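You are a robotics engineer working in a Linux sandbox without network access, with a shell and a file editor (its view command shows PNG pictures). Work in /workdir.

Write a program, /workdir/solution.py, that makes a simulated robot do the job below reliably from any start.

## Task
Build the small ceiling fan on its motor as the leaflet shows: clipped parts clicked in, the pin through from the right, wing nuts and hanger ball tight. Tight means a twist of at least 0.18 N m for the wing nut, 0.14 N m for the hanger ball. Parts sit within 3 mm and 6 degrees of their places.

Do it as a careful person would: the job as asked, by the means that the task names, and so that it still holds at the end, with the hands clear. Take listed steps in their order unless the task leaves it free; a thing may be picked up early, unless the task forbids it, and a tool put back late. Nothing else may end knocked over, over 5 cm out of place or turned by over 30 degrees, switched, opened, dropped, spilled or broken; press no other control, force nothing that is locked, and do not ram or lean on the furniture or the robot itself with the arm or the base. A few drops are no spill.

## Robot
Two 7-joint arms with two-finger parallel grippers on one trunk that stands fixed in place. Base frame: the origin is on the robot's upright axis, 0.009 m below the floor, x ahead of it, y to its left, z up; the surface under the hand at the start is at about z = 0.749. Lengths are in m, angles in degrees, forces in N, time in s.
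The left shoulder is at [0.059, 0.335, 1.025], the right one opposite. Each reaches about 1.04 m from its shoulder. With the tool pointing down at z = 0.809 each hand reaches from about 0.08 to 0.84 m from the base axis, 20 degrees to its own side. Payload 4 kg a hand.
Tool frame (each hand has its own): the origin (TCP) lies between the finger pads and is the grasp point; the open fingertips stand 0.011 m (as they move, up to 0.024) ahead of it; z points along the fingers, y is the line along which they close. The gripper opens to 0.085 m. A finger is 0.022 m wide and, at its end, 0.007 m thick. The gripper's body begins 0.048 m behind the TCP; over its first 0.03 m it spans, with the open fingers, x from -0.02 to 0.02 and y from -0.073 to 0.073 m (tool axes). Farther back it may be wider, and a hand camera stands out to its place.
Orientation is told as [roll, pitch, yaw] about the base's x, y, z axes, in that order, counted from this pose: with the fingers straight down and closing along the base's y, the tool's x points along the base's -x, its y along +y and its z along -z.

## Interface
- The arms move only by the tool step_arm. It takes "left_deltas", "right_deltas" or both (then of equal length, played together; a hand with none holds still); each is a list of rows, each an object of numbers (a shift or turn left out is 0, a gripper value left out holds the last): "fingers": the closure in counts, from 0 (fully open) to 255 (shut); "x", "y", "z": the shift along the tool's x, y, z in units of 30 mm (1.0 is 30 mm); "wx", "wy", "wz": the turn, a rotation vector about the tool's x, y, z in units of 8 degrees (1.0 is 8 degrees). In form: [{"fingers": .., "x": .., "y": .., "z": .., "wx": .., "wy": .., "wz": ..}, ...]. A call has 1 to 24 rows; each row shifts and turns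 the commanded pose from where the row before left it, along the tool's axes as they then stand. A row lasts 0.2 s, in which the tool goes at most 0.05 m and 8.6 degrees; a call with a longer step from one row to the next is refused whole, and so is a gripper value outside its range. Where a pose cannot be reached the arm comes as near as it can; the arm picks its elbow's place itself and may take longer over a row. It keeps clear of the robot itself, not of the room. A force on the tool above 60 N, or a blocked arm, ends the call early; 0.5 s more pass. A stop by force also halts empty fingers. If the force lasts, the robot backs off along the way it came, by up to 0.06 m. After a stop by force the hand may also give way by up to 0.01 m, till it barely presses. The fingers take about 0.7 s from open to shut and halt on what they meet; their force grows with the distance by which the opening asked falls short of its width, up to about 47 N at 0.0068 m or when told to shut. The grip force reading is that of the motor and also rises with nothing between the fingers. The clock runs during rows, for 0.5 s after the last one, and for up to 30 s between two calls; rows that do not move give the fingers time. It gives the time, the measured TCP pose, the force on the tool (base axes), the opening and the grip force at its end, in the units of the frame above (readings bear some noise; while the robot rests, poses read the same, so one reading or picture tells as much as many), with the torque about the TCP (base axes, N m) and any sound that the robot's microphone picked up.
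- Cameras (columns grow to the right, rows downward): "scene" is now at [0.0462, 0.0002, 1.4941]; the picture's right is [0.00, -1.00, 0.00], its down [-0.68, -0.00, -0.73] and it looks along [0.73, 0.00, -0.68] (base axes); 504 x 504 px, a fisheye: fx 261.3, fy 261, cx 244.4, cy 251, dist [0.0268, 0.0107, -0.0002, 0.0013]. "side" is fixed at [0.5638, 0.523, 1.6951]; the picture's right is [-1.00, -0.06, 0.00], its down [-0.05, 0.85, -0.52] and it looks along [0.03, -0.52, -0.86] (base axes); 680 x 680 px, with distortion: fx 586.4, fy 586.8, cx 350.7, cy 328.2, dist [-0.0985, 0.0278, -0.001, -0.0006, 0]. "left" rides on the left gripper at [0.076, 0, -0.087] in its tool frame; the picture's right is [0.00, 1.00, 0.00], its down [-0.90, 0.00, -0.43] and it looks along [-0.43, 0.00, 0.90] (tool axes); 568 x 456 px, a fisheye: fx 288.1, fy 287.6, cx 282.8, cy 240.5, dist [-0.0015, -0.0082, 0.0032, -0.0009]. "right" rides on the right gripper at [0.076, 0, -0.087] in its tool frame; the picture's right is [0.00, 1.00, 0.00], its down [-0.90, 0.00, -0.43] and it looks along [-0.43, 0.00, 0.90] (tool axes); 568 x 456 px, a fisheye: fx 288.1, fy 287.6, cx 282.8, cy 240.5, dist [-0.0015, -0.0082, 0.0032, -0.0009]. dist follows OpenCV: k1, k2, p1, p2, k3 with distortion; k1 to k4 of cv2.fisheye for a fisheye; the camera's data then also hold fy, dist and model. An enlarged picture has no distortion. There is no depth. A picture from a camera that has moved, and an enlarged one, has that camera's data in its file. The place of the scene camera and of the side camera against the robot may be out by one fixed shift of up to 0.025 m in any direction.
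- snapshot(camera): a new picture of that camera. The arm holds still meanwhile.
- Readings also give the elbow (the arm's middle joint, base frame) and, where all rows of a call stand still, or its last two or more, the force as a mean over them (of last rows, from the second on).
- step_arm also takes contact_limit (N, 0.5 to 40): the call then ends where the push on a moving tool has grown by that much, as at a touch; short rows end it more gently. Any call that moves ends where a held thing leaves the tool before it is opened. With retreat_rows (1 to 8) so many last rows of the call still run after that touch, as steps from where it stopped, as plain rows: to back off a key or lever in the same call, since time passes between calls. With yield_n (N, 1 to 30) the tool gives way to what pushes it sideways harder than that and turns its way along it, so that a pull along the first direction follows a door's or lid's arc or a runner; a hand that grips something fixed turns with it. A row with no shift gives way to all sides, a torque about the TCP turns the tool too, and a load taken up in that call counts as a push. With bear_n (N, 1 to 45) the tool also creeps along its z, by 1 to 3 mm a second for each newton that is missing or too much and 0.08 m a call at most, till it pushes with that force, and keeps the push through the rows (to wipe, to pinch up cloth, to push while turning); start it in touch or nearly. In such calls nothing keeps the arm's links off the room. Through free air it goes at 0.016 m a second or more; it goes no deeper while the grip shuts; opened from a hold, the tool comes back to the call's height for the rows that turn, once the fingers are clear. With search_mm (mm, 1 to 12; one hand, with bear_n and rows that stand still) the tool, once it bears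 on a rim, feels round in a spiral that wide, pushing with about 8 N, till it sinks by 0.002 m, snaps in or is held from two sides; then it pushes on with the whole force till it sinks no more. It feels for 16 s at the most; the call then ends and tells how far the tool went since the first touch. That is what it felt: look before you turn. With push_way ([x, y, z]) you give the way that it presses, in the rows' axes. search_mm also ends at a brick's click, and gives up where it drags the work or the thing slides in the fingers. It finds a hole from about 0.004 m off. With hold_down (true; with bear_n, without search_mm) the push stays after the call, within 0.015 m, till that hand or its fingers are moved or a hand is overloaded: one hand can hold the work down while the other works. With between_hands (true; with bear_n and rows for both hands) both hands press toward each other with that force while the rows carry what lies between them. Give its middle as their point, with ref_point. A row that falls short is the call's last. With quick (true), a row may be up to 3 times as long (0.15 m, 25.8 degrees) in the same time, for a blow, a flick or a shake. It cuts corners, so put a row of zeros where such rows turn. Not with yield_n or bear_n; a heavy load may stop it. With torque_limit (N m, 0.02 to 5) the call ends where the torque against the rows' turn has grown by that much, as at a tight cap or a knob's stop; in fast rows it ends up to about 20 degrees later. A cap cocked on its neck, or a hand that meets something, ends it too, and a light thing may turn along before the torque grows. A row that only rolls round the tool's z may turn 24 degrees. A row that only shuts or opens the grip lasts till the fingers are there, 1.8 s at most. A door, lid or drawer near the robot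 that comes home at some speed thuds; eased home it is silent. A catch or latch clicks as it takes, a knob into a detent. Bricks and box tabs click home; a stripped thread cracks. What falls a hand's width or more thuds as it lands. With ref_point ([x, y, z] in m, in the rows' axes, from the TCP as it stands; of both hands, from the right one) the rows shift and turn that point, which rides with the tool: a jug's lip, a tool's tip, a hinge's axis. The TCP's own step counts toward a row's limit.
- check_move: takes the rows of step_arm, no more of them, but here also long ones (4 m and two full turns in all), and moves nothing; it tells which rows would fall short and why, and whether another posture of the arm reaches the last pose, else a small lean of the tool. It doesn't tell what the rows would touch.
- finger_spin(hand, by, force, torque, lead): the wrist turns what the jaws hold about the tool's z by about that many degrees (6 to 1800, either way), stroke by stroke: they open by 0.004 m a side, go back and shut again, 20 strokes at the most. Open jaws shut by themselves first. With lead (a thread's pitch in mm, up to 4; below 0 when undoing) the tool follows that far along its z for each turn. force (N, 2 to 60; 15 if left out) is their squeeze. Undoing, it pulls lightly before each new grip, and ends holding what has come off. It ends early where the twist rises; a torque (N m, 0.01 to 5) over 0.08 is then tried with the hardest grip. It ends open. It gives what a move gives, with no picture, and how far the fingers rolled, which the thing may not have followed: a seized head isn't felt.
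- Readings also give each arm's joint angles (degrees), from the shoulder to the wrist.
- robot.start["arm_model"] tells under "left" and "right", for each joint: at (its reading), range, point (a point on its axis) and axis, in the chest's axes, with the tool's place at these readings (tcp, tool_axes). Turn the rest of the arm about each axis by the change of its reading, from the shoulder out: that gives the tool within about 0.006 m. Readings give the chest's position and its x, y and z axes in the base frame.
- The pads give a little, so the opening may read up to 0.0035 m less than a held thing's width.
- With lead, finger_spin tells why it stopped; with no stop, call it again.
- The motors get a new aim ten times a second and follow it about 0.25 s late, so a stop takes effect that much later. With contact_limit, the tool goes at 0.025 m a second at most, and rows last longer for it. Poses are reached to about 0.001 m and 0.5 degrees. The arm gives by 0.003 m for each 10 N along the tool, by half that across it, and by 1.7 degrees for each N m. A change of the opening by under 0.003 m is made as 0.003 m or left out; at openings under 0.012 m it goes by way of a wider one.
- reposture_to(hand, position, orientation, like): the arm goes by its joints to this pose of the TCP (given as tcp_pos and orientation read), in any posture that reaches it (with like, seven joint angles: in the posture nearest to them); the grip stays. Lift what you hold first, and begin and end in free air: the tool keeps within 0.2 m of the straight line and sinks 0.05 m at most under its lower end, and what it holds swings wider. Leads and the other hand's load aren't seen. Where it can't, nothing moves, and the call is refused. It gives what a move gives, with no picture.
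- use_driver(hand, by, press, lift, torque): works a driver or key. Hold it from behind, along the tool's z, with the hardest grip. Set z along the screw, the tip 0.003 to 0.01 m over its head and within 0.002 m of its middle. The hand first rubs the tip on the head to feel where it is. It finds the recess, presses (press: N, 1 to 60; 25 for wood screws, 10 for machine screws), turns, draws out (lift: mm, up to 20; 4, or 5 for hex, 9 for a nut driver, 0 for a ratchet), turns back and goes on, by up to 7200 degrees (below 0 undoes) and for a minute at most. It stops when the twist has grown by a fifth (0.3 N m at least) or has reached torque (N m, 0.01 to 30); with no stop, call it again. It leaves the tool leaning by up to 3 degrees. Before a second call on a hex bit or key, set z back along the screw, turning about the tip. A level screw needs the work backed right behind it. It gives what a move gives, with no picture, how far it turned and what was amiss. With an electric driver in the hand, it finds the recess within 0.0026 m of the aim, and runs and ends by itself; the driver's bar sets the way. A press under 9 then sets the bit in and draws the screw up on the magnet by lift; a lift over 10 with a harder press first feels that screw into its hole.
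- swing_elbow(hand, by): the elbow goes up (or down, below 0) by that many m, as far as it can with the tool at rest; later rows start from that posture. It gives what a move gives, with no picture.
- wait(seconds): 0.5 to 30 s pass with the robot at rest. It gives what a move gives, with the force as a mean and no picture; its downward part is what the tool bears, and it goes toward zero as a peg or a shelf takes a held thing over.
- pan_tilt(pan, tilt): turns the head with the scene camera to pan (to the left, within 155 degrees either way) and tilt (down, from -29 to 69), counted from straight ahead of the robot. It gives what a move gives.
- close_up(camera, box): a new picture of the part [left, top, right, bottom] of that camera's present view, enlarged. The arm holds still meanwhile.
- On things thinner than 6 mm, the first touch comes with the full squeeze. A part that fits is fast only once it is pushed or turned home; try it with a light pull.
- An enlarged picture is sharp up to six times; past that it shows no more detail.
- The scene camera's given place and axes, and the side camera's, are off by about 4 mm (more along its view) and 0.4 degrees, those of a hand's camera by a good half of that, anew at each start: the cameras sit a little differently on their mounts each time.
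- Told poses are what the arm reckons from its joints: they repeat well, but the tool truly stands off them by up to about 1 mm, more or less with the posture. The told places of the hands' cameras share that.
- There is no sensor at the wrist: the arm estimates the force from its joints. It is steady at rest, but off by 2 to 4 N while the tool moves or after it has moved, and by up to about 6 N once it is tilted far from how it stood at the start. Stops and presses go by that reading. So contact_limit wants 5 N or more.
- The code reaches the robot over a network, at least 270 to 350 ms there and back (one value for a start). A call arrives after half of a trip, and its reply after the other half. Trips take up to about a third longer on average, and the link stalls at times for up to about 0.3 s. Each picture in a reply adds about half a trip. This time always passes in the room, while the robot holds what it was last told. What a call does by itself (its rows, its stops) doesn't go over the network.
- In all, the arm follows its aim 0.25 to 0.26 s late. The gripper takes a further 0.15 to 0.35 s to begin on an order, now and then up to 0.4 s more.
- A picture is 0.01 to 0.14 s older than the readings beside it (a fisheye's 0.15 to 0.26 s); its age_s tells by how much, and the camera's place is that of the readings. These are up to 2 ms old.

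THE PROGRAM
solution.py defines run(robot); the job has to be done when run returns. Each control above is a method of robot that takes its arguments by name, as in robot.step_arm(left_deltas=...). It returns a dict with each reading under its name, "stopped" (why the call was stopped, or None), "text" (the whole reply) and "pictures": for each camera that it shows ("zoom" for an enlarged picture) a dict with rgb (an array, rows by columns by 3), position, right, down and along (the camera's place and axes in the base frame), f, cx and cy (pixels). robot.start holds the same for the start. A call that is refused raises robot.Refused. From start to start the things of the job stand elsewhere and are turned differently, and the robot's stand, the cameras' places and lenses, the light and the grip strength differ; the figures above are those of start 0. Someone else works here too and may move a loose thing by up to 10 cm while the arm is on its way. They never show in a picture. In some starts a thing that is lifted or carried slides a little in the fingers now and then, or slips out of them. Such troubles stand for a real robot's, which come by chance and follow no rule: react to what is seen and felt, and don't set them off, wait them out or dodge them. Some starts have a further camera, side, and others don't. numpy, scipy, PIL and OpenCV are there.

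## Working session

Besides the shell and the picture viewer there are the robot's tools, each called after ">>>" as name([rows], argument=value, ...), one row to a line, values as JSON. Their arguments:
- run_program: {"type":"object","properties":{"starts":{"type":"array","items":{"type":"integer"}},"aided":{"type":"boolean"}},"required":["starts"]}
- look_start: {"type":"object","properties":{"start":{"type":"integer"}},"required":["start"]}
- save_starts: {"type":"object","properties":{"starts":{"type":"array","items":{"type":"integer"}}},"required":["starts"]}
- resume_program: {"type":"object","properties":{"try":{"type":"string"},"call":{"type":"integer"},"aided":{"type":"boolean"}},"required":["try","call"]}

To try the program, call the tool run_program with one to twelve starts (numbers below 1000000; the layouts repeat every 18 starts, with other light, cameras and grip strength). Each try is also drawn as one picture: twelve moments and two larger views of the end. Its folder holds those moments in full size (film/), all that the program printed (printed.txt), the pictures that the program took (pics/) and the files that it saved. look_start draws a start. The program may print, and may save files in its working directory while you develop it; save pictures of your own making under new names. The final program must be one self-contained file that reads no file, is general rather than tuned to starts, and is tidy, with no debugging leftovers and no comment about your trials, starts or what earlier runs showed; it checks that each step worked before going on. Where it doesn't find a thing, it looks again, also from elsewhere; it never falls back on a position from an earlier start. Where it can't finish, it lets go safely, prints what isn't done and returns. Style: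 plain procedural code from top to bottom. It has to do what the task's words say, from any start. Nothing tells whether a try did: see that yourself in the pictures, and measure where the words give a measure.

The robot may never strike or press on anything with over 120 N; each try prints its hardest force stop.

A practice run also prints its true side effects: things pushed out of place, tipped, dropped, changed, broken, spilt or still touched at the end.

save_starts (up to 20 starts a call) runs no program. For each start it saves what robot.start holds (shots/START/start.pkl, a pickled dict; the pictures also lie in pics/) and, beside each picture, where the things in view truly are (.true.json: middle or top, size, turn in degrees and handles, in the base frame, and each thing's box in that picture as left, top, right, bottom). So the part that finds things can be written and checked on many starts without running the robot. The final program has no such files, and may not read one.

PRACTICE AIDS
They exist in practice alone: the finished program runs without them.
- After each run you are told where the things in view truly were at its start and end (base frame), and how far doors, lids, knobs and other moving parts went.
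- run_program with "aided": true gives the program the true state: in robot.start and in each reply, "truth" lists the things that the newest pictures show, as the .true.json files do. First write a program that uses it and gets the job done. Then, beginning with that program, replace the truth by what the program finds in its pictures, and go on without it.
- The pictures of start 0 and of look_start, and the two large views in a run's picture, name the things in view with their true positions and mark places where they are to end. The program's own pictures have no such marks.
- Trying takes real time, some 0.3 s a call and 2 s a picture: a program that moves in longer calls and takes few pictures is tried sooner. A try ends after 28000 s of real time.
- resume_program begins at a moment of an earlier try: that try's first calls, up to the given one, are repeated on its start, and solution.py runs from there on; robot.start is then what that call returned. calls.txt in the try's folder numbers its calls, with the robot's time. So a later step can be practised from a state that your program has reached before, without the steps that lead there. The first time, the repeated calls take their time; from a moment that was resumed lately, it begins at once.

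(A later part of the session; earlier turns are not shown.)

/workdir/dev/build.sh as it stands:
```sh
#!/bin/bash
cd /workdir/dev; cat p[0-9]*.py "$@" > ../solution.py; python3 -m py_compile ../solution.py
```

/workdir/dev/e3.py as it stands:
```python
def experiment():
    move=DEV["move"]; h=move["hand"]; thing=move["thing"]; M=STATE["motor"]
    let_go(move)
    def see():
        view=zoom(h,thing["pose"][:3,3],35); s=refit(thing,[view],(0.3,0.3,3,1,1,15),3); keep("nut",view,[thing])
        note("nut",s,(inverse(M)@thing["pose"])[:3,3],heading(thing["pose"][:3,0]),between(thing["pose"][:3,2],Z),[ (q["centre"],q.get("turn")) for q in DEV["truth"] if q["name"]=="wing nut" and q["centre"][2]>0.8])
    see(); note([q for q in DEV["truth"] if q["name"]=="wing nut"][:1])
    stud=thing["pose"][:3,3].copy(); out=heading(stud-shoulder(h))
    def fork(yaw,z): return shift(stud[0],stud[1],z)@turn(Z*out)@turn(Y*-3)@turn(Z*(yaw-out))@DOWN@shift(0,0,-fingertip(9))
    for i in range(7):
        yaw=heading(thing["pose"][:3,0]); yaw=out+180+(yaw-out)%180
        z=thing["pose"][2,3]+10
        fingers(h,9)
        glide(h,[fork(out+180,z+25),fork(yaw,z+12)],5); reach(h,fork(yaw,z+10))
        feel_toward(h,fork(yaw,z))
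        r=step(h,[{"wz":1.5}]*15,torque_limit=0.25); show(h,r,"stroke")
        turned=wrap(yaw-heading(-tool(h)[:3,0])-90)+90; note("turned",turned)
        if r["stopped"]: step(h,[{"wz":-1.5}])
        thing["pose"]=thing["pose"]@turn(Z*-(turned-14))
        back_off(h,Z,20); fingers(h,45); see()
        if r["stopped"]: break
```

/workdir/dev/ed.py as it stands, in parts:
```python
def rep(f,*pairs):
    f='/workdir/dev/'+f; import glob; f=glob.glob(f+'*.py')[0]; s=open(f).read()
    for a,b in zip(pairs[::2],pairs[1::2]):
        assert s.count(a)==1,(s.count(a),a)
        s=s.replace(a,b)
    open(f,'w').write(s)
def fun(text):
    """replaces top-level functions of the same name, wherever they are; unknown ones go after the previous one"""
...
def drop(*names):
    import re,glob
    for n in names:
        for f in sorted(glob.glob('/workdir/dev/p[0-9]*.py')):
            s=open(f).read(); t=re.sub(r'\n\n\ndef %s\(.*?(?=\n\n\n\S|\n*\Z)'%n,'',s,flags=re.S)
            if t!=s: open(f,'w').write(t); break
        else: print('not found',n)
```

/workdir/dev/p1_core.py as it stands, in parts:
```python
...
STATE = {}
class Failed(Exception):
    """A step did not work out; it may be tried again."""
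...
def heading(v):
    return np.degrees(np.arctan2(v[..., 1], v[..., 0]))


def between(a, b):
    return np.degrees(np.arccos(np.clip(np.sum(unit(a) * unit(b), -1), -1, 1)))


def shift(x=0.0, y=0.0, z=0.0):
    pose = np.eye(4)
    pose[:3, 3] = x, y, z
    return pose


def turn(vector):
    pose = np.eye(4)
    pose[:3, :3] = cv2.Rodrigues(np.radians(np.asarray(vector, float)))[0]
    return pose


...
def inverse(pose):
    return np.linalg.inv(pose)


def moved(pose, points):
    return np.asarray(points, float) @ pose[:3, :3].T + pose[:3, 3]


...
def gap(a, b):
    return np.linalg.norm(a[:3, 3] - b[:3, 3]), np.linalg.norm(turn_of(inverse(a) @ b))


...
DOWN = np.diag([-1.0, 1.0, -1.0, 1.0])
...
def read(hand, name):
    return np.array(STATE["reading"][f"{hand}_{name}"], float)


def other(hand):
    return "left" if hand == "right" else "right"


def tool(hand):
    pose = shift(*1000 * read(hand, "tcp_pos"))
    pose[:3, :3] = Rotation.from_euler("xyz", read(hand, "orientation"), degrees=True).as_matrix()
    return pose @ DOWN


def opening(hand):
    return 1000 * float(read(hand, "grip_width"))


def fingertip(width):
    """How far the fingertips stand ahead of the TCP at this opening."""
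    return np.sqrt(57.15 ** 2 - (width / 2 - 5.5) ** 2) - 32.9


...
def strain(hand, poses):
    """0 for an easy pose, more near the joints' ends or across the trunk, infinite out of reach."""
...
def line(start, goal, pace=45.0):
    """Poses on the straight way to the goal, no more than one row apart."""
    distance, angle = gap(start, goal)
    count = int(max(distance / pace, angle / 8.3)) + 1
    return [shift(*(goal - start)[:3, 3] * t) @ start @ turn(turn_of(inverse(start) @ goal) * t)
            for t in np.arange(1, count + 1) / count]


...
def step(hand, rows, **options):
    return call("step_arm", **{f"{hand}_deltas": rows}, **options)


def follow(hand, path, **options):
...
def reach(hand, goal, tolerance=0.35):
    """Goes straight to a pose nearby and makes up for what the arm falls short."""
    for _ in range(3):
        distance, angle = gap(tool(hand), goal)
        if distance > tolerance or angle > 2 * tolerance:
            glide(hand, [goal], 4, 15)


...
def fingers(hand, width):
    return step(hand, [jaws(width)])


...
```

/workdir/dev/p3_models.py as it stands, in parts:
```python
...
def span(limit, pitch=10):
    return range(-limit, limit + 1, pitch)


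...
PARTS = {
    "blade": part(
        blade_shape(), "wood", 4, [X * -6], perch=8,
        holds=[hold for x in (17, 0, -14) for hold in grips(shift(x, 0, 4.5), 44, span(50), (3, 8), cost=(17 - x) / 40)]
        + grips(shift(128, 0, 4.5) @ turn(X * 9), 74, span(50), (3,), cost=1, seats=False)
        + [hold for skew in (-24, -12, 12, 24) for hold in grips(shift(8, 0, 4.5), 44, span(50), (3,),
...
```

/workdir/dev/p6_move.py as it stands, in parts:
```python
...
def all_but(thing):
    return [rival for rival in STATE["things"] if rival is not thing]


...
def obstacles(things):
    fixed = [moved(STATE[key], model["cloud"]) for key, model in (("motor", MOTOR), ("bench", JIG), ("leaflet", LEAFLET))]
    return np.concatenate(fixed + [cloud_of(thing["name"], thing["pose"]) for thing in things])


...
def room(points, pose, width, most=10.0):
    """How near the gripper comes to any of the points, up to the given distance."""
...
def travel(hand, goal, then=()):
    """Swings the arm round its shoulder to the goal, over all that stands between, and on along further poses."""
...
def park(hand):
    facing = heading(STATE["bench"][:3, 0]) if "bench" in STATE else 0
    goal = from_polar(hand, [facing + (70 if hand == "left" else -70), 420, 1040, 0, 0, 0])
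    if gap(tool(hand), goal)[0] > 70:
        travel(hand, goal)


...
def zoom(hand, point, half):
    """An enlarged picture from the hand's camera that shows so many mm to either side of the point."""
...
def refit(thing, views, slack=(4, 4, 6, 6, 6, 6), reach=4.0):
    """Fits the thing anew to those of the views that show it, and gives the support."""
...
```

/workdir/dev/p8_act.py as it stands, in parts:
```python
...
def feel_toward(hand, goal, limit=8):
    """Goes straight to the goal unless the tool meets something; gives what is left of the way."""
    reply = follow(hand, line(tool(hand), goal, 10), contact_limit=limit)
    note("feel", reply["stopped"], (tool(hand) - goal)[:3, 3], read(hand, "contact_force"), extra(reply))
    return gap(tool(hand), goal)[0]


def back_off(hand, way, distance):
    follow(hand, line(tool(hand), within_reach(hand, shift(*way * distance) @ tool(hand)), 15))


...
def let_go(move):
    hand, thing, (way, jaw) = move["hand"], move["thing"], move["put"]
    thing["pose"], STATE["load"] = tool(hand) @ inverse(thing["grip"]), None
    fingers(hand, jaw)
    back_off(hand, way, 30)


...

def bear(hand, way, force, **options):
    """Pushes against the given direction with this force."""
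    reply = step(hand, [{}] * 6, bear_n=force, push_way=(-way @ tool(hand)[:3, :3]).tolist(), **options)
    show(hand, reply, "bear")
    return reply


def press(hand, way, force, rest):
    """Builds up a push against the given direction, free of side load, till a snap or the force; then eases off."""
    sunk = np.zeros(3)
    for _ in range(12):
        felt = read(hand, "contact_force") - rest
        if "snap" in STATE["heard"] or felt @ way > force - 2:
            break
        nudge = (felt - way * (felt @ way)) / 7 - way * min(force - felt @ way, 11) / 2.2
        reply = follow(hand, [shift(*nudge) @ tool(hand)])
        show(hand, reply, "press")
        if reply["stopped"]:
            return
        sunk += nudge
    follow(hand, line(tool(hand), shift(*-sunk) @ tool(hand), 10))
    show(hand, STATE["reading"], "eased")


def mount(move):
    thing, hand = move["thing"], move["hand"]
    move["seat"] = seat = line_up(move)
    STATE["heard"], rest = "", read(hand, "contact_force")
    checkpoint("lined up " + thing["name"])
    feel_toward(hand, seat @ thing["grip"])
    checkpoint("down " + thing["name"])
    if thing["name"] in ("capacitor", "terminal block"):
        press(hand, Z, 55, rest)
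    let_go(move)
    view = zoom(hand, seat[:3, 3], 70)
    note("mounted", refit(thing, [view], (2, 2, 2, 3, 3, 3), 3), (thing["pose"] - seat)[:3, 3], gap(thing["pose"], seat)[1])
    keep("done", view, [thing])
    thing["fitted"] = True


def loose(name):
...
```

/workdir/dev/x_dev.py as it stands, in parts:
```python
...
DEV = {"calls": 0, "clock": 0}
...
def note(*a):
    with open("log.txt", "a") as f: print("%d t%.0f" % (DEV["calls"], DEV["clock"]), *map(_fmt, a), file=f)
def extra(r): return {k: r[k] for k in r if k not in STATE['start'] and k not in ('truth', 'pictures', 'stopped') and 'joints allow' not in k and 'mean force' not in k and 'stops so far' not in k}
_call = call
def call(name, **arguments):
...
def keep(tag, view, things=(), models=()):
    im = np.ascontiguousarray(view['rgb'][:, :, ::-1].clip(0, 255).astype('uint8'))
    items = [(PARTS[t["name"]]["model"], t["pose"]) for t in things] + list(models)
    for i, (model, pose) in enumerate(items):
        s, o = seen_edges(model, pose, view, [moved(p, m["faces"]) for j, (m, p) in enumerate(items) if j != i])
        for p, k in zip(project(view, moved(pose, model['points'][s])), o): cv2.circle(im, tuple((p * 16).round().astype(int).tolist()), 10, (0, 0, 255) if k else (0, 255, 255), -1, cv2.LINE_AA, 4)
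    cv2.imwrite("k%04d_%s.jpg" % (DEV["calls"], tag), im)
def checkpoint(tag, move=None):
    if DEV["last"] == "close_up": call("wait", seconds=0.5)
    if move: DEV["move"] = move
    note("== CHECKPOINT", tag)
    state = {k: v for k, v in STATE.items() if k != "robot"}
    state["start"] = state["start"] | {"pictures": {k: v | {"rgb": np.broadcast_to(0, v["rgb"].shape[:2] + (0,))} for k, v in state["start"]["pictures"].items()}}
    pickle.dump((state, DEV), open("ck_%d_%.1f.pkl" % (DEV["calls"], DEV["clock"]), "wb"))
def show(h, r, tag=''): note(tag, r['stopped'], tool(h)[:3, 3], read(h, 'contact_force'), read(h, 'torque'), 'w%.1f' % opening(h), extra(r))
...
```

```bash
cd /workdir; W=330 ./L; ./K 018 4 400 '*nut'
```

```text
220 t408 resumed 0.80 /workdir/runs/017_start4/ck_220_407.8.pkl
224 t412 nut 0.51 [ 61.05 -61.05  16.14] -118.22 0.09 (((0.70 -0.05 0.82) None))
224 t412 ({name:wing nut centre:(0.70 -0.05 0.82) size:(0.03 0.01 0.02) yaw:152.00 tilt:0 foot_top_z:(0.81 0.83)})
230 t422 feel TOUCH}
231 t425 stroke None [701.1 -47.  851.3] [ 0.5 -1.   0.5] [ 0.15  0.16 -0.07] w9.5 {}
231 t425 turned 180.18
235 t430 nut 0.13 [ 61.07 -61.06  16.46] 68.59 0.05 (((0.70 -0.05 0.82) None))
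241 t442 feel TOUCH}
242 t446 stroke None [700.3 -46.2 851. ] [-0.6 -2.8  2.6] [ 0.41 -0.14 -0.03] w9.5 {}
242 t446 turned 179.99
246 t450 nut 0.10 [ 61.08 -61.08  15.93] -105.22 0.01 (((0.70 -0.05 0.82) None))
252 t463 feel TOUCH}
253 t467 stroke None [701.1 -46.4 851.3] [-3.  -1.9  2.3] [ 0.16 -0.34 -0.05] w9.1 {}
253 t467 turned 179.88
257 t471 nut 0.14 [ 61.08 -61.09  15.51] 83.37 0.01 (((0.70 -0.05 0.82) None))
263 t484 feel TOUCH}
264 t488 stroke None [701.2 -46.7 851.4] [-1.  -1.8  0. ] [ 0.28 -0.04  0.  ] w8.0 {}
264 t488 turned 179.97
268 t492 nut 0.15 [ 61.14 -61.1   15.45] -86.29 0.09 (((0.70 -0.05 0.82) None))
274 t505 feel TOUCH}
275 t509 stroke None [701.4 -47.  851.5] [-0.5 -1.  -0.2] [ 0.16 -0.08 -0.04] w8.4 {}
275 t509 turned 180.21
279 t513 nut 0.45 [ 61.33 -61.1   15.66] 117.69 0.34 (((0.70 -0.05 0.82) None))
286 t527 feel TOUCH}
287 t531 stroke None [701.2 -47.  851.3] [-0.5 -3.   1.8] [0.15 0.02 0.01] w8.7 {}
287 t531 turned 180.29
291 t535 nut 0.16 [ 61.41 -61.08  15.42] -56.57 0.45 (((0.70 -0.05 0.82) None))
297 t547 feel TOUCH}
298 t552 stroke None [700.9 -47.5 851.2] [ 0.4 -3.9 -0.6] [ 0.45 -0.02  0.07] w9.1 {}
298 t552 turned 180.03
302 t557 nut 0.16 [ 61.41 -61.06  15.9 ] 134.86 0.46 (((0.70 -0.05 0.82) None))
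302 t557 real time 115.96 cpu 1.43
```

```bash
cd /workdir/dev; sed -i 's/yaw=heading(thing\["pose"\]\[:3,0\]); yaw=/yaw=heading(thing["pose"][:3,1]); yaw=/; s/(q\["centre"\],q.get("turn"))/(1000*q["centre"][2],q["yaw"],q["tilt"])/; s/range(7)/range(16)/; s/,heading(thing\["pose"\]\[:3,0\]),between/,heading(thing["pose"][:3,1]),between/; s/; note(\[q for q.*//' e3.py; ./build.sh x_dev.py e3.py
```

```text
(no output)
```

>>> resume_program(try="017_start4", call=220, aided=true)

```text
start 4: the program ran to its end; ended at 681 s after 150 calls; force stops 0; side effects: none; picture: runs/019_start4/film.png
truly, at the start (base frame, m): small blade middle [0.437, 0.331, 0.75], turned -88.0 degrees; blade clamp middle [0.764, -0.227, 0.758], turned -8.0 degrees; small blade middle [0.569, 0.347, 0.759], turned 91.0 degrees; blade clamp middle [0.769, -0.275, 0.758], turned 5.0 degrees; small blade middle [0.715, 0.191, 0.749], turned 7.0 degrees; blade clamp middle [0.77, -0.342, 0.758], turned -3.0 degrees; small blade middle [0.661, 0.398, 0.759], turned -94.0 degrees; blade clamp middle [0.768, -0.388, 0.758], turned -4.0 degrees; short downrod middle [0.61, -0.231, 0.809], turned -89.0 degrees; clevis pin middle [0.623, -0.28, 0.753], turned 103.0 degrees; yoke cover middle [0.494, -0.22, 0.769], turned 175.0 degrees; ceiling canopy middle [0.493, -0.383, 0.758], turned -52.0 degrees; wing nut middle [0.644, -0.179, 0.75], turned 17.0 degrees; wing nut middle [0.693, -0.239, 0.75], turned 37.0 degrees; wing nut middle [0.705, -0.367, 0.748], turned 138.0 degrees; wing nut middle [0.749, -0.445, 0.748], turned -52.0 degrees
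truly, at the end (base frame, m): small blade middle [0.437, 0.331, 0.75], turned -88.0 degrees; blade clamp middle [0.702, -0.047, 0.802], turned -45.0 degrees; small blade middle [0.569, 0.347, 0.759], turned 91.0 degrees; blade clamp middle [0.769, -0.275, 0.758], turned 5.0 degrees; small blade middle [0.751, -0.094, 0.796], turned -44.0 degrees; small blade middle [0.661, 0.398, 0.759], turned -94.0 degrees; blade clamp middle [0.768, -0.388, 0.758], turned -4.0 degrees; short downrod middle [0.61, -0.231, 0.809], turned -89.0 degrees; clevis pin middle [0.623, -0.28, 0.753], turned 103.0 degrees; yoke cover middle [0.494, -0.22, 0.769], turned 175.0 degrees; ceiling canopy middle [0.493, -0.383, 0.758], turned -52.0 degrees; wing nut middle [0.702, -0.046, 0.814], turned 114.0 degrees; wing nut middle [0.693, -0.239, 0.75], turned 37.0 degrees; wing nut middle [0.705, -0.367, 0.748], turned 138.0 degrees; motor capacitor middle [0.469, 0.094, 0.747], turned 146.0 degrees; terminal block middle [0.419, -0.256, 0.747], turned -90.0 degrees
```

```bash
cd /workdir; W=330 ./L | grep -v "turned 1[78]\|feel None"
```

```text
220 t408 resumed 0.80 /workdir/runs/017_start4/ck_220_407.8.pkl
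224 t412 nut 0.51 [ 61.05 -61.05  16.14] -28.21 0.08 ((819.00 152.00 0))
231 t428 stroke None [701.1 -47.2 844. ] [-1.2 -3.6 -0.4] [ 0.44 -0.07  0.07] w4.2 {}
235 t432 nut 0.27 [ 61.05 -61.09  15.59] 165.62 0.04 ((818.00 -28.00 0))
243 t450 stroke None [701.3 -47.1 843.4] [-0.2 -3.8 -0.1] [ 0.25 -0.01 -0.01] w9.1 {}
247 t454 nut 0.49 [ 61.12 -60.91  14.96] -4.16 0.30 ((818.00 175.00 0))
254 t470 stroke None [701.6 -47.  842.9] [ 0.3 -3.   0.2] [ 0.03 -0.19 -0.04] w9.9 {}
258 t474 nut 0.53 [ 61.12 -60.87  14.74] -174.96 0.33 ((818.00 4.00 0))
264 t489 stroke None [701.1 -47.1 842. ] [-0.6 -1.4  0.1] [ 0.31 -0.01  0.05] w9.5 {}
268 t493 nut 0.44 [ 61.11 -60.97  14.27] 17.82 0.14 ((817.00 -162.00 0))
274 t508 stroke None [701.7 -46.5 842.4] [-1.2 -0.6 -0.1] [-0.05 -0.19 -0.01] w8.7 {}
278 t512 nut 0.39 [ 61.13 -60.95  13.27] -151.10 0.30 ((817.00 29.00 0))
285 t524 stroke None [701.4 -47.2 841.7] [-0.1 -0.7  0. ] [-0.01  0.02  0.06] w9.1 {}
289 t528 nut 0.26 [ 61.23 -61.16  13.39] 42.61 0.35 ((816.00 -140.00 0))
297 t546 stroke None [701.2 -47.4 841.3] [-0.1 -1.9  0.1] [0.1  0.09 0.07] w4.2 {}
301 t550 nut 0.38 [ 61.43 -61.41  12.54] -136.87 0.97 ((816.00 43.00 0))
308 t566 stroke None [701.  -47.4 839.8] [ 1.3 -1.5 -1.1] [0.13 0.03 0.08] w9.1 {}
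312 t570 nut 0.44 [ 61.39 -61.38  12.43] 53.49 0.85 ((816.00 -127.00 0))
319 t586 stroke None [701.4 -46.1 840.1] [ 2.  -3.   0.4] [ 0.34 -0.03 -0.03] w8.4 {}
323 t590 nut 0.39 [ 61.26 -61.26  12.15] -117.40 0.43 ((815.00 63.00 0))
330 t607 stroke None [701.1 -46.6 839.9] [ 0.7 -1.4  0.7] [0.27 0.16 0.03] w9.1 {}
334 t611 nut 0.43 [ 61.14 -61.19  11.88] 74.16 0.15 ((815.00 -106.00 0))
342 t629 stroke None [701.1 -46.9 839.5] [-1.2 -1.1 -1.7] [ 0.28 -0.24  0.06] w9.5 {}
346 t634 nut 0.43 [ 61.11 -61.17  12.6 ] -93.32 0.05 ((814.00 87.00 0))
353 t651 stroke None [701.1 -47.1 841.1] [ 0.5 -2.4 -1. ] [0.25 0.15 0.13] w9.1 {}
357 t656 nut 0.47 [ 61.16 -61.2   11.12] 99.00 0.14 ((814.00 -81.00 0))
365 t674 STOPPED step_arm stopped in row 15 (right hand): the torque grew by the amount asked; the commanded pose is now the measured one
365 t674 stroke stopped in row 15 (right hand): the torque grew by the amount asked; the commanded pose is now the measured one [700.6 -47.3 839. ] [-0.5 -3.  -0.3] [0.38 0.08 0.43] w9.5 {stopped in row 15 (right hand):the torque grew by the amount asked; the commanded pose is now the measured one}
366 t676 STOPPED step_arm stopped in row 1 (right hand): the held thing left the tool; the commanded pose is now the measured one
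370 t680 nut 0.47 [ 61.14 -61.19  11.53] -66.55 0.03 ((814.00 114.00 0))
370 t680 real time 202.43 cpu 1.86
```

```bash
cd /workdir/dev
python3 - <<'E'
from ed import *
drop('press')
fun('''
def bear(hand, way, force, **options):
    """Pushes against the given direction with this force."""
    reply = step(hand, [{}] * 6, bear_n=force, push_way=(-way @ tool(hand)[:3, :3]).tolist(), **options)
    show(hand, reply, "bear")
    return reply


def easiest(poses, costs, width, things, clearance=2.0):
    """The hand and the number of the pose that suit best, among those that leave the gripper room."""
    costs = np.array([strain(hand, poses) + costs + gap(tool(hand), poses[0])[0] / 1000 for hand in STATE["hands"]])
    points = obstacles(things)
    points = points[np.linalg.norm(points - poses[0, :3, 3], axis=1) < 250]
    for index in np.argsort(costs, None)[:np.isfinite(costs).sum()]:
        if room(points, poses[index % len(poses)], width) > clearance:
            return STATE["hands"][index // len(poses)], index % len(poses)
    raise Failed("no hand gets there")


def lean_on(hand, way, force, rest):
    """Builds up a push against the given direction, free of side load, till a snap or the force; then eases off."""
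    sunk = np.zeros(3)
    for _ in range(14):
        felt = read(hand, "contact_force") - rest
        if "snap" in STATE["heard"] or felt @ way > force - 2:
            break
        nudge = (felt - way * min(force, felt @ way + 9)) / 1.8
        reply = follow(hand, [shift(*nudge) @ tool(hand)])
        show(hand, reply, "press")
        if reply["stopped"]:
            return
        sunk += nudge
    follow(hand, line(tool(hand), shift(*-sunk) @ tool(hand), 10))
    show(hand, STATE["reading"], "eased")


def click_in(thing):
    """Presses the block into its clip with the shut fingertips, flat or by their lower edge."""
    top = thing["pose"] @ shift(*2 * PARTS[thing["name"]]["middle"])
    stances = [(spin, lean, aside) for spin in range(0, 360, 15)
               for lean, aside in [(0, 0), (0, 3), (0, -3)] + [(lean, 10.5 * np.sign(lean)) for lean in span(18, 4)]]
    poses = np.array([top @ turn(Z * spin) @ turn(Y * lean) @ DOWN @ shift(aside, 0, -fingertip(0))
                      for spin, lean, aside in stances])
    hand, index = easiest(poses, np.abs(stances)[:, 1] ** 0.5 / 2, 0, all_but(thing))
    note("click", hand, stances[index])
    park(other(hand))
    travel(hand, shift(0, 0, 40) @ poses[index])
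    fingers(hand, 0)
    reach(hand, shift(0, 0, 9) @ poses[index], 0.5)
    rest = read(hand, "contact_force")
    feel_toward(hand, poses[index], 6)
    checkpoint("touch")
    DEV["rest"]=rest
    lean_on(hand, Z, 55, rest)
    back_off(hand, Z, 30)


def screw_nut(thing):
    """Drives the wing nut down with the fingers as a loose fork, half a turn at a time, till it is tight."""
    stud, jaw = thing["pose"], 12.5
    stances = [(lean, bearing, half) for lean in range(0, 16, 2) for bearing in span(90, 15) for half in (0, 180)]
    poses = np.array([shift(*stud[:3, 3] + 10 * Z) @ turn(moved(turn(Z * bearing), Y * -lean))
                      @ turn(Z * (heading(stud[:3, 1]) + half)) @ DOWN @ shift(0, 0, -fingertip(jaw))
                      for lean, bearing, half in stances])
    costs = np.array([sum(strain(hand, shift(0, 0, 12) @ poses @ turn(Z * roll)) for roll in range(0, 201, 10)) / 10
                      + np.array(stances)[:, 0] / 5 + gap(tool(hand), stud)[0] / 1000 for hand in STATE["hands"]])
    hand, fork = STATE["hands"][costs.argmin() // len(poses)], poses[costs.argmin() % len(poses)]
    note("fork", hand, costs.min(), stances[costs.argmin() % len(poses)])
    park(other(hand))
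    travel(hand, shift(0, 0, 30) @ fork)
    fingers(hand, jaw)
    for stroke in range(16):
        fork = shift(0, 0, -0.4 * (stroke < 13)) @ fork
        reach(hand, shift(0, 0, 11) @ fork, 0.9)
        if feel_toward(hand, fork) > 3:
            raise Failed("the fingers missed the nut's wings")
        slack = read(hand, "torque")[2]
        reply = step(hand, [{"wz": 2.5}] * 9, torque_limit=DEV.get("limit", 0.3))
        show(hand, reply, f"stroke {stroke} {slack}")
        if reply["stopped"]:
            break
        step(hand, [{"wz": -1.0}, {"z": -11 / 30}, {}] + [{"wz": -2.6875}] * 8)
    step(hand, [{"wz": -1.5}])
    show(hand, STATE["reading"], "eased")
    back_off(hand, Z, 30)
''')
rep('x_dev',"and 'stops so far' not in k}","and 'stops so far' not in k and 'stopped in' not in k}")
E
cat > e3.py <<'E'
def experiment():
    move=DEV["move"]; h=move["hand"]; thing=move["thing"]; M=STATE["motor"]
    let_go(move)
    def see():
        fingers(h,45)
        view=zoom(h,thing["pose"][:3,3],35); s=refit(thing,[view],(0.3,0.3,3,1,1,15),3); keep("nut",view,[thing])
        note("see",s,(inverse(M)@thing["pose"])[:3,3],heading(thing["pose"][:3,1]),between(thing["pose"][:3,2],Z),[ (1000*q["centre"][2],q["yaw"],q["tilt"]) for q in DEV["truth"] if q["name"]=="wing nut" and q["centre"][2]>0.8])
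    if thing["name"]=="wing nut":
        see()
        for DEV["limit"] in (0.3,0.5,0.7,0.9,1.2):
            screw_nut(thing); thing["pose"]=shift(*thing["pose"][:2,3],M[2,3]+11)@turn(Z*(heading(tool(h)[:3,1])+10)); see()
            if "crack" in STATE["heard"]: break
    else:
        see(); thing["pose"]=move["seat"]; click_in(thing); see()
E
./build.sh x_dev.py e3.py
```

```text
(no output)
```

>>> resume_program(try="017_start4", call=220, aided=true)

```text
start 4: the program ran to its end; ended at 451 s after 20 calls; force stops 0; side effects: none; picture: runs/020_start4/film.png
truly, at the start (base frame, m): small blade middle [0.437, 0.331, 0.75], turned -88.0 degrees; blade clamp middle [0.764, -0.227, 0.758], turned -8.0 degrees; small blade middle [0.569, 0.347, 0.759], turned 91.0 degrees; blade clamp middle [0.769, -0.275, 0.758], turned 5.0 degrees; small blade middle [0.715, 0.191, 0.749], turned 7.0 degrees; blade clamp middle [0.77, -0.342, 0.758], turned -3.0 degrees; small blade middle [0.661, 0.398, 0.759], turned -94.0 degrees; blade clamp middle [0.768, -0.388, 0.758], turned -4.0 degrees; short downrod middle [0.61, -0.231, 0.809], turned -89.0 degrees; clevis pin middle [0.623, -0.28, 0.753], turned 103.0 degrees; yoke cover middle [0.494, -0.22, 0.769], turned 175.0 degrees; ceiling canopy middle [0.493, -0.383, 0.758], turned -52.0 degrees; wing nut middle [0.644, -0.179, 0.75], turned 17.0 degrees; wing nut middle [0.693, -0.239, 0.75], turned 37.0 degrees; wing nut middle [0.705, -0.367, 0.748], turned 138.0 degrees; wing nut middle [0.749, -0.445, 0.748], turned -52.0 degrees
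truly, at the end (base frame, m): small blade middle [0.437, 0.331, 0.75], turned -88.0 degrees; blade clamp middle [0.703, -0.047, 0.802], turned -45.0 degrees; small blade middle [0.569, 0.347, 0.759], turned 91.0 degrees; blade clamp middle [0.769, -0.275, 0.758], turned 5.0 degrees; small blade middle [0.753, -0.093, 0.796], turned -43.0 degrees; blade clamp middle [0.77, -0.342, 0.758], turned -3.0 degrees; small blade middle [0.661, 0.398, 0.759], turned -94.0 degrees; blade clamp middle [0.768, -0.388, 0.758], turned -4.0 degrees; short downrod middle [0.61, -0.231, 0.809], turned -89.0 degrees; clevis pin middle [0.623, -0.28, 0.753], turned 103.0 degrees; yoke cover middle [0.494, -0.22, 0.769], turned 175.0 degrees; ceiling canopy middle [0.493, -0.383, 0.758], turned -52.0 degrees; wing nut middle [0.702, -0.046, 0.817], turned -7.0 degrees; wing nut middle [0.693, -0.239, 0.75], turned 37.0 degrees; wing nut middle [0.705, -0.367, 0.748], turned 138.0 degrees; wing nut middle [0.749, -0.445, 0.748], turned -52.0 degrees
```

>>> resume_program(try="017_start0", call=249, aided=true)

```text
start 0: the program ran to its end; ended at 491 s after 18 calls; force stops 0; side effects: none; picture: runs/021_start0/film.png
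truly, at the start (base frame, m): small blade middle [0.519, 0.289, 0.768], turned 89.0 degrees; blade clamp middle [0.782, -0.291, 0.766], turned -1.0 degrees; small blade middle [0.864, -0.032, 0.754], turned -87.0 degrees; blade clamp middle [0.786, -0.352, 0.766], turned -1.0 degrees; small blade middle [0.661, 0.242, 0.764], turned 126.0 degrees; blade clamp middle [0.784, -0.409, 0.766], turned -4.0 degrees; small blade middle [0.883, 0.294, 0.754], turned -73.0 degrees; blade clamp middle [0.779, -0.459, 0.766], turned -1.0 degrees; short downrod middle [0.627, -0.293, 0.818], turned -91.0 degrees; clevis pin middle [0.656, -0.385, 0.757], turned 37.0 degrees; yoke cover middle [0.509, -0.262, 0.777], turned 12.0 degrees; ceiling canopy middle [0.473, -0.419, 0.766], turned -6.0 degrees; wing nut middle [0.729, -0.211, 0.756], turned 52.0 degrees; wing nut middle [0.707, -0.309, 0.756], turned -94.0 degrees; wing nut middle [0.705, -0.363, 0.756], turned -72.0 degrees; wing nut middle [0.693, -0.439, 0.756], turned 105.0 degrees
truly, at the end (base frame, m): small blade middle [0.519, 0.289, 0.768], turned 89.0 degrees; blade clamp middle [0.782, -0.291, 0.766], turned -1.0 degrees; small blade middle [0.864, -0.032, 0.754], turned -87.0 degrees; blade clamp middle [0.786, -0.352, 0.766], turned -1.0 degrees; small blade middle [0.661, 0.242, 0.764], turned 126.0 degrees; blade clamp middle [0.784, -0.409, 0.766], turned -4.0 degrees; small blade middle [0.883, 0.294, 0.754], turned -73.0 degrees; blade clamp middle [0.779, -0.459, 0.766], turned -1.0 degrees; short downrod middle [0.627, -0.293, 0.818], turned -91.0 degrees; clevis pin middle [0.656, -0.385, 0.757], turned 37.0 degrees; yoke cover middle [0.509, -0.262, 0.777], turned 12.0 degrees; ceiling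 canopy middle [0.473, -0.419, 0.766], turned -6.0 degrees; wing nut middle [0.729, -0.211, 0.756], turned 52.0 degrees; wing nut middle [0.707, -0.309, 0.756], turned -94.0 degrees; wing nut middle [0.705, -0.363, 0.756], turned -72.0 degrees; wing nut middle [0.693, -0.439, 0.756], turned 105.0 degrees
```

```bash
cd /workdir; sed -i 's/| cut/| sed "s,the torque grew by the amount asked,TORQUE,; s,; the commanded pose is now the measured one,,; s,stopped in row,row," | cut/' L; W=170 ./L 020 | grep -v "feel None\|STOPPED.*TORQUE"; W=170 ./L 021
```

```text
220 t408 resumed 0.80 /workdir/runs/017_start4/ck_220_407.8.pkl
225 t413 see 0.51 [ 60.88 -60.99  16.4 ] -28.24 0.41 ((819.00 152.00 0))
225 t413 fork right 0.90 (2 30 0)
231 t426 stroke 0 0.12 None [700.3 -45.9 844.4] [ 0.1 -2.7  0.8] [ 0.23 -0.01 -0.07] w13.3 {}
234 t435 stroke 1 0.06 None [701.2 -46.1 844.4] [ 0.3 -2.8 -0.4] [ 0.15 -0.06  0.  ] w13.3 {}
238 t445 stroke 2 0.07 None [702.4 -47.2 843.8] [-0.8 -3.3  0.2] [0.31 0.02 0.01] w13.3 {}
240 t450 Traceback (most recent call last):
  File "solution.py", line 1531, in run
    globals().get("experiment", assemble)()
    ~~~~~~~~~~~~~~~~~~~~~~~~~~~~~~~~~~~~~^^
  File "solution.py", line 1545, in experiment
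    screw_nut(thing); thing["pose"]=shift(*thing["pose"][:2,3],M[2,3]+11)@turn(Z*(heading(tool(h)[:3,1])+10)); see()
    ~~~~~~~~~^^^^^^^
  File "solution.py", line 1390, in screw_nut
    raise Failed("the fingers missed the nut's wings")
<run_path>.Failed: the fingers missed the nut's wings

240 t450 real time 37.01 cpu 0.90
249 t465 resumed 0.80 /workdir/runs/017_start0/ck_249_465.4.pkl
254 t472 see 0.55 [26.29  0.47  1.48] 88.12 0.37 ()
254 t472 click right (165 0 3)
259 t481 feel None [-0.09  0.39  1.14] [-2.1 -1.2  5. ] {}
259 t481 == CHECKPOINT touch
260 t482 press None [695.7 -49.5 849.5] [-4.1  1.1 10.1] [ 0.1  -0.31  0.02] w0.0 {}
261 t483 press None [695.4 -49.7 849.4] [-1.1  0.9 15.2] [ 0.12 -0.07  0.01] w0.0 {}
262 t484 SOUND heard snap
262 t484 press None [695.3 -49.1 848.3] [-4.   1.2 21.1] [0.12 0.07 0.01] w0.0 {heard:snap}
263 t486 eased None [695.5 -49.1 848.4] [-1.8  1.   3.4] [-0.02 -0.27  0.03] w0.0 {}
267 t490 see 0.68 [26.37  0.54 -0.09] 88.54 0.14 ()
267 t490 real time 16.79 cpu 1.07
```

```bash
cd /workdir; W=170 ./L 020 | grep "feel"; tail -16 runs/020*/calls.txt | tr '\n' ';'; cat runs/01[57]*/log.txt | grep "feel None" | sed 's/.*None \[//; s/\].*//' | awk '{d=sqrt($1*$1+$2*$2); printf "%.1f/%.1f ", d,$3}'
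```

```text
230 t422 feel None [-0.03  0.57  0.5 ] [ 1.3 -2.3 -0.2] {}
233 t431 feel None [-0.73  1.07  0.4 ] [-0.7 -1.3  0.8] {}
237 t441 feel None [0.67 0.07 0.1 ] [-0.2 -2.4 -0.7] {}
240 t450 feel None [0.27 0.57 5.9 ] [-1.5 -2.   6.9] {}
225 413.4 s close_up;226 417.1 s step_arm;227 418.4 s step_arm;228 419.8 s step_arm;229 421.0 s step_arm;230 422.3 s step_arm;231 425.9 s step_arm;232 430.1 s step_arm;233 431.3 s step_arm;234 434.9 s step_arm;235 439.1 s step_arm;236 440.1 s step_arm;237 441.3 s step_arm;238 445.0 s step_arm;239 449.1 s step_arm;240 450.5 s step_arm;0.5/-0.9 0.3/-0.2 0.1/-0.0 1.1/0.0 0.4/0.3 0.4/-0.9 0.4/1.2 0.4/-0.4 0.2/1.1 0.9/-1.5 0.5/-0.0 1.1/-0.3 0.1/0.3 0.5/0.3 0.4/0.4 0.2/-0.3 0.3/0.2 0.4/-0.9 0.1/0.5 0.6/-0.6 0.8/0.3 0.6/-0.5 0.2/1.7 0.5/0.1 0.4/0.5 0.8/0.1 0.1/2.9 0.9/0.2 0.1/-0.9 0.5/0.2 1.0/-0.8 0.4/0.3 0.1/-0.6 0.4/-0.5 0.7/-0.7 0.4/-0.2 0.6/0.5 0.0/-0.2 0.3/-0.2 1.0/-0.7 0.2/0.2 0.9/0.4 0.3/-0.2 1.1/1.8 0.8/-0.1 0.7/0.2 1.1/0.4 0.8/-0.1 
```

```bash
cd /workdir/dev; python3 - <<'E'
from ed import *
rep('p8','[{"wz": 2.5}] * 9','[{"wz": 2.55}] * 10','[{"wz": -1.0}, {"z": -11 / 30}, {}] + [{"wz": -2.6875}] * 8','[{"wz": -2.55}, {"z": -11 / 30}, {}] + [{"wz": -2.55}] * 9')
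E
./build.sh x_dev.py e3.py
```

```text
(no output)
```

>>> resume_program(try="017_start4", call=220, aided=true)

```text
start 4: the program ran to its end; ended at 673 s after 119 calls; force stops 0; side effects: cf nut0 is still touched; picture: runs/022_start4/film.png
truly, at the start (base frame, m): small blade middle [0.437, 0.331, 0.75], turned -88.0 degrees; blade clamp middle [0.764, -0.227, 0.758], turned -8.0 degrees; small blade middle [0.569, 0.347, 0.759], turned 91.0 degrees; blade clamp middle [0.769, -0.275, 0.758], turned 5.0 degrees; small blade middle [0.715, 0.191, 0.749], turned 7.0 degrees; blade clamp middle [0.77, -0.342, 0.758], turned -3.0 degrees; small blade middle [0.661, 0.398, 0.759], turned -94.0 degrees; blade clamp middle [0.768, -0.388, 0.758], turned -4.0 degrees; short downrod middle [0.61, -0.231, 0.809], turned -89.0 degrees; clevis pin middle [0.623, -0.28, 0.753], turned 103.0 degrees; yoke cover middle [0.494, -0.22, 0.769], turned 175.0 degrees; ceiling canopy middle [0.493, -0.383, 0.758], turned -52.0 degrees; wing nut middle [0.644, -0.179, 0.75], turned 17.0 degrees; wing nut middle [0.693, -0.239, 0.75], turned 37.0 degrees; wing nut middle [0.705, -0.367, 0.748], turned 138.0 degrees; wing nut middle [0.749, -0.445, 0.748], turned -52.0 degrees
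truly, at the end (base frame, m): small blade middle [0.437, 0.331, 0.75], turned -88.0 degrees; blade clamp middle [0.702, -0.047, 0.802], turned -46.0 degrees; small blade middle [0.569, 0.347, 0.759], turned 91.0 degrees; blade clamp middle [0.769, -0.275, 0.758], turned 5.0 degrees; small blade middle [0.751, -0.094, 0.796], turned -44.0 degrees; blade clamp middle [0.77, -0.342, 0.758], turned -3.0 degrees; small blade middle [0.661, 0.398, 0.759], turned -94.0 degrees; blade clamp middle [0.768, -0.388, 0.758], turned -4.0 degrees; short downrod middle [0.61, -0.231, 0.809], turned -89.0 degrees; clevis pin middle [0.623, -0.28, 0.753], turned 103.0 degrees; yoke cover middle [0.494, -0.22, 0.769], turned 175.0 degrees; ceiling canopy middle [0.493, -0.383, 0.758], turned -52.0 degrees; wing nut middle [0.702, -0.046, 0.814], turned 43.0 degrees; wing nut middle [0.693, -0.239, 0.75], turned 37.0 degrees; wing nut middle [0.705, -0.367, 0.748], turned 138.0 degrees; wing nut middle [0.749, -0.445, 0.748], turned -52.0 degrees
```

```bash
cd /workdir; W=170 ./L | grep -v "feel None\|STOPPED.*TORQUE"
```

```text
220 t408 resumed 0.80 /workdir/runs/017_start4/ck_220_407.8.pkl
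225 t413 see 0.51 [ 60.88 -60.99  16.4 ] -28.24 0.41 ((819.00 152.00 0))
225 t413 fork right 0.90 (2 30 0)
231 t427 stroke 0 0.14 None [701.2 -45.8 844.2] [-0.5 -2.   1.2] [-0.05 -0.04  0.04] w13.3 {}
234 t437 stroke 1 0.19 None [701.2 -46.6 843.8] [-0.4 -1.7 -1.7] [-0.06 -0.16 -0.1 ] w13.3 {}
240 t450 stroke 2 0.11 None [701.5 -46.9 843. ] [-0.4 -1.5 -0.5] [ 0.09 -0.1  -0.06] w13.3 {}
243 t460 stroke 3 0.11 None [701.8 -47.3 843.1] [-0.6 -2.5  0.4] [ 0.21  0.1  -0.07] w13.3 {}
246 t470 stroke 4 0.03 None [701.3 -47.3 842.8] [-0.5 -2.7  0. ] [0.3  0.04 0.01] w13.3 {}
250 t481 stroke 5 0.2 None [701.5 -47.4 842.5] [-1.1 -4.2 -0.4] [0.31 0.09 0.04] w13.3 {}
253 t491 stroke 6 0.14 None [700.6 -46.8 842.2] [ 1.3 -3.3 -1.1] [0.33 0.17 0.  ] w13.3 {}
257 t502 stroke 7 0.19 None [701.3 -47.5 841.1] [ 0.4 -2.6  0.1] [0.33 0.24 0.06] w13.3 {}
262 t514 stroke 8 0.08 None [702.  -47.2 841.2] [-1.1 -2.5  0.8] [ 0.39 -0.1   0.01] w13.3 {}
266 t525 stroke 9 0.01 None [702.1 -47.1 841.2] [-1.  -2.4 -0.2] [ 0.26 -0.08  0.04] w13.3 {}
270 t536 stroke 10 0.14 None [701.5 -46.8 839.9] [ 0.  -1.7 -0.7] [-0.09  0.06  0.1 ] w13.3 {}
275 t549 stroke 11 0.16 None [702.  -47.  840.4] [-1.  -1.5 -1. ] [ 0.22 -0.14 -0.03] w20.1 {}
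280 t560 stroke 12 0.09 row 4 (right hand): TORQUE [700.6 -46.2 838.3] [-1.4 -1.8 -1.1] [ 0.25 -0.09  0.28] w12.9 {}
281 t562 STOPPED step_arm row 1 (right hand): the held thing left the tool
281 t562 eased row 1 (right hand): the held thing left the tool [700.7 -46.2 838.3] [-1.5 -1.5  0.5] [ 0.24 -0.21 -0.04] w13.3 {}
285 t566 see 0.16 [ 60.77 -61.04  11.36] 114.80 0.21 ((814.00 97.00 0))
285 t566 fork right 0.85 (2 30 180)
291 t575 stroke 0 0.1 row 4 (right hand): TORQUE [701.1 -46.4 837.8] [-0.5 -2.6  0. ] [0.39 0.   0.31] w14.1 {}
292 t577 STOPPED step_arm row 1 (right hand): the held thing left the tool
292 t577 eased row 1 (right hand): the held thing left the tool [701.3 -46.8 838.7] [-1.5 -2.2 -0.8] [ 0.24 -0.24  0.1 ] w12.2 {}
296 t581 see 0.40 [ 60.57 -60.99  10.81] 84.12 0.45 ((814.00 84.00 0))
296 t581 fork right 0.84 (2 30 180)
303 t592 stroke 0 0.13 row 3 (right hand): TORQUE [701.5 -46.3 838.6] [-0.5 -0.4  1.2] [ 0.05 -0.13  0.24] w14.1 {}
304 t593 STOPPED step_arm row 1 (right hand): the held thing left the tool
304 t593 eased row 1 (right hand): the held thing left the tool [701.5 -46.4 838.3] [-0.6 -2.6  0.6] [ 0.24 -0.06  0.03] w12.9 {}
308 t597 see 0.44 [ 60.6  -61.02  11.38] 67.58 0.01 ((814.00 68.00 0))
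308 t597 fork right 0.90 (2 30 180)
314 t607 stroke 0 0.2 row 4 (right hand): TORQUE [701.3 -46.8 839.8] [-1.  -2.3 -0.4] [ 0.35 -0.36  0.49] w16.0 {}
315 t608 eased None [701.2 -46.9 839.8] [-2.2 -2.7  1.7] [ 0.42 -0.36  0.08] w10.6 {}
316 t609 STOPPED step_arm row 2 (right hand): the held thing left the tool
319 t612 see 0.48 [ 60.64 -61.07  10.29] 45.00 0.18 ((814.00 45.00 0))
319 t612 fork left 3.17 (10 -30 180)
329 t643 stroke 0 0.15 None [698.8 -44.5 837.7] [ 0.2 -2.2 -0.3] [0.24 0.24 1.  ] w13.7 {}
333 t656 stroke 1 0.15 None [698.9 -45.1 837. ] [ 0.8 -1.3  0.5] [0.03 0.26 0.83] w13.7 {}
337 t668 stroke 2 0.07 None [699.  -44.5 837.5] [ 1.6 -0.7  1. ] [0.06 0.07 0.19] w14.1 {}
338 t669 STOPPED step_arm row 3 (left hand): the held thing left the tool
339 t673 short (1.76 87.26) [ 15.8  81.1 -93.   36.1  90.7  89.7 175.7] (702.16 0.13 70.36 75.71)
339 t673 Traceback (most recent call last):
  File "solution.py", line 1531, in run
    globals().get("experiment", assemble)()
    ~~~~~~~~~~~~~~~~~~~~~~~~~~~~~~~~~~~~~^^
  File "solution.py", line 1545, in experiment
    screw_nut(thing); thing["pose"]=shift(*thing["pose"][:2,3],M[2,3]+11)@turn(Z*(heading(tool(h)[:3,1])+10)); see()
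    ~~~~~~~~~^^^^^^^
  File "solution.py", line 1388, in screw_nut
    reach(hand, shift(0, 0, 11) @ fork, 0.9)
    ~~~~~^^^^^^^^^^^^^^^^^^^^^^^^^^^^^^^^^^^
  File "solution.py", line 214, in reach
    glide(hand, [goal], 4, 15)
    ~~~~~^^^^^^^^^^^^^^^^^^^^^
  File "solution.py", line 206, in glide
    raise Failed("the arm fell short")
<run_path>.Failed: the arm fell short

339 t673 real time 219.56 cpu 1.39
```

```bash
cd /workdir/dev; cat > e3.py <<'E'
_step=step
def step(h,rows,**k):
    if "torque_limit" in k:
        DEV["n"]=DEV.get("n",0)+1
        if DEV["n"]>=12:
            for i in range(20):
                r=_step(h,[{"wz":1.275},{},{}])
                T,w=read(h,"torque")[2],opening(h)
                if i%2 or DEV["n"]>12:
                    call("close_up",camera=h,box=[200,150,360,310])
                    note(DEV["n"],i,"T",T,"w",w,"F",read(h,"finger_force"),"fork",heading(tool(h)[:3,0])%180,[q["yaw"]%180 for q in DEV["truth"] if q["name"]=="wing nut" and q["centre"][2]>0.8],r["stopped"])
                if T>0.9: raise Failed("enough")
            return r
    return _step(h,rows,**k)
def experiment():
    move=DEV["move"]; h=move["hand"]; thing=move["thing"]; M=STATE["motor"]
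    let_go(move)
    screw_nut(thing)
E
./build.sh x_dev.py e3.py
```

```text
(no output)
```

>>> resume_program(try="017_start4", call=220, aided=true)

```text
start 4: the program ran to its end; ended at 613 s after 109 calls; force stops 0; side effects: cf nut0 is still touched; picture: runs/023_start4/film.png
truly, at the start (base frame, m): small blade middle [0.437, 0.331, 0.75], turned -88.0 degrees; blade clamp middle [0.764, -0.227, 0.758], turned -8.0 degrees; small blade middle [0.569, 0.347, 0.759], turned 91.0 degrees; blade clamp middle [0.769, -0.275, 0.758], turned 5.0 degrees; small blade middle [0.715, 0.191, 0.749], turned 7.0 degrees; blade clamp middle [0.77, -0.342, 0.758], turned -3.0 degrees; small blade middle [0.661, 0.398, 0.759], turned -94.0 degrees; blade clamp middle [0.768, -0.388, 0.758], turned -4.0 degrees; short downrod middle [0.61, -0.231, 0.809], turned -89.0 degrees; clevis pin middle [0.623, -0.28, 0.753], turned 103.0 degrees; yoke cover middle [0.494, -0.22, 0.769], turned 175.0 degrees; ceiling canopy middle [0.493, -0.383, 0.758], turned -52.0 degrees; wing nut middle [0.644, -0.179, 0.75], turned 17.0 degrees; wing nut middle [0.693, -0.239, 0.75], turned 37.0 degrees; wing nut middle [0.705, -0.367, 0.748], turned 138.0 degrees; wing nut middle [0.749, -0.445, 0.748], turned -52.0 degrees
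truly, at the end (base frame, m): small blade middle [0.437, 0.331, 0.75], turned -88.0 degrees; blade clamp middle [0.702, -0.046, 0.802], turned -45.0 degrees; small blade middle [0.569, 0.347, 0.759], turned 91.0 degrees; blade clamp middle [0.769, -0.275, 0.758], turned 5.0 degrees; small blade middle [0.751, -0.095, 0.796], turned -44.0 degrees; blade clamp middle [0.77, -0.342, 0.758], turned -3.0 degrees; small blade middle [0.661, 0.398, 0.759], turned -94.0 degrees; blade clamp middle [0.768, -0.388, 0.758], turned -4.0 degrees; short downrod middle [0.61, -0.231, 0.809], turned -89.0 degrees; clevis pin middle [0.623, -0.28, 0.753], turned 103.0 degrees; yoke cover middle [0.494, -0.22, 0.769], turned 175.0 degrees; ceiling canopy middle [0.493, -0.383, 0.758], turned -52.0 degrees; wing nut middle [0.702, -0.046, 0.814], turned 44.0 degrees; wing nut middle [0.693, -0.239, 0.75], turned 37.0 degrees; wing nut middle [0.705, -0.367, 0.748], turned 138.0 degrees; wing nut middle [0.749, -0.445, 0.748], turned -52.0 degrees
```

```bash
cd /workdir; W=170 ./L | grep -v "feel None\|STOPPED.*TORQUE\|stroke\|^  "
```

```text
220 t408 resumed 0.80 /workdir/runs/017_start4/ck_220_407.8.pkl
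222 t411 fork right 0.90 (2 30 0)
272 t542 12 1 T 0.08 w 12.90 F 1.1 fork 130.80 (149.00) None
275 t546 12 3 T 0.11 w 12.90 F 0.1 fork 110.50 (131.00) None
278 t549 12 5 T 0.02 w 13.30 F 0.7 fork 90.20 (112.00) None
281 t552 12 7 T 0.03 w 13.30 F 0.7 fork 69.60 (92.00) None
284 t556 12 9 T 0.00 w 13.30 F 0.7 fork 49.40 (71.00) None
287 t559 12 11 T 0.04 w 13.30 F 0.6 fork 29.10 (51.00) None
290 t562 12 13 T 0.03 w 13.30 F 1.2 fork 8.30 (31.00) None
293 t566 12 15 T 0.06 w 13.30 F 0.7 fork 168.20 (10.00) None
296 t569 12 17 T 0.06 w 13.70 F 2.0 fork 147.70 (171.00) None
299 t574 12 19 T 0.14 w 13.70 F 3.3 fork 127.50 (150.00) None
303 t582 13 0 T 0.04 w 12.20 F 0.1 fork 140.80 (150.00) None
305 t584 13 1 T 0.03 w 12.20 F 0.3 fork 130.60 (150.00) None
307 t586 13 2 T 0.10 w 14.10 F 5.0 fork 120.70 (144.00) None
309 t588 13 3 T 0.28 w 12.20 F 9.9 fork 110.30 (130.00) None
311 t591 13 4 T 0.34 w 12.90 F 14.4 fork 100.70 (122.00) None
313 t593 13 5 T 0.64 w 5.70 F 33.9 fork 91.00 (95.00) None
315 t595 13 6 T -0.07 w 13.30 F 0.0 fork 79.60 (95.00) None
317 t598 13 7 T 0.74 w 12.90 F 31.2 fork 70.70 (84.00) None
319 t600 13 8 T -0.01 w 22.40 F 0.0 fork 59.30 (80.00) None
321 t603 13 9 T 0.60 w 16.70 F 20.4 fork 50.00 (79.00) None
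323 t605 13 10 T 0.66 w 17.10 F 22.5 fork 40.30 (71.00) None
325 t608 13 11 T 0.56 w 17.50 F 21.8 fork 29.80 (61.00) None
327 t610 13 12 T 0.68 w 18.60 F 21.9 fork 19.80 (53.00) None
329 t613 13 13 T 0.99 w 19.80 F 35.9 fork 10.10 (44.00) None
329 t613 Traceback (most recent call last):
<run_path>.Failed: enough

329 t613 real time 210.95 cpu 1.25
```

```bash
cd /workdir
./K 017_start3 4 400 0117 0122 0128 0133_line 0142 0152_insb 0171
```

```text
(no output)
```

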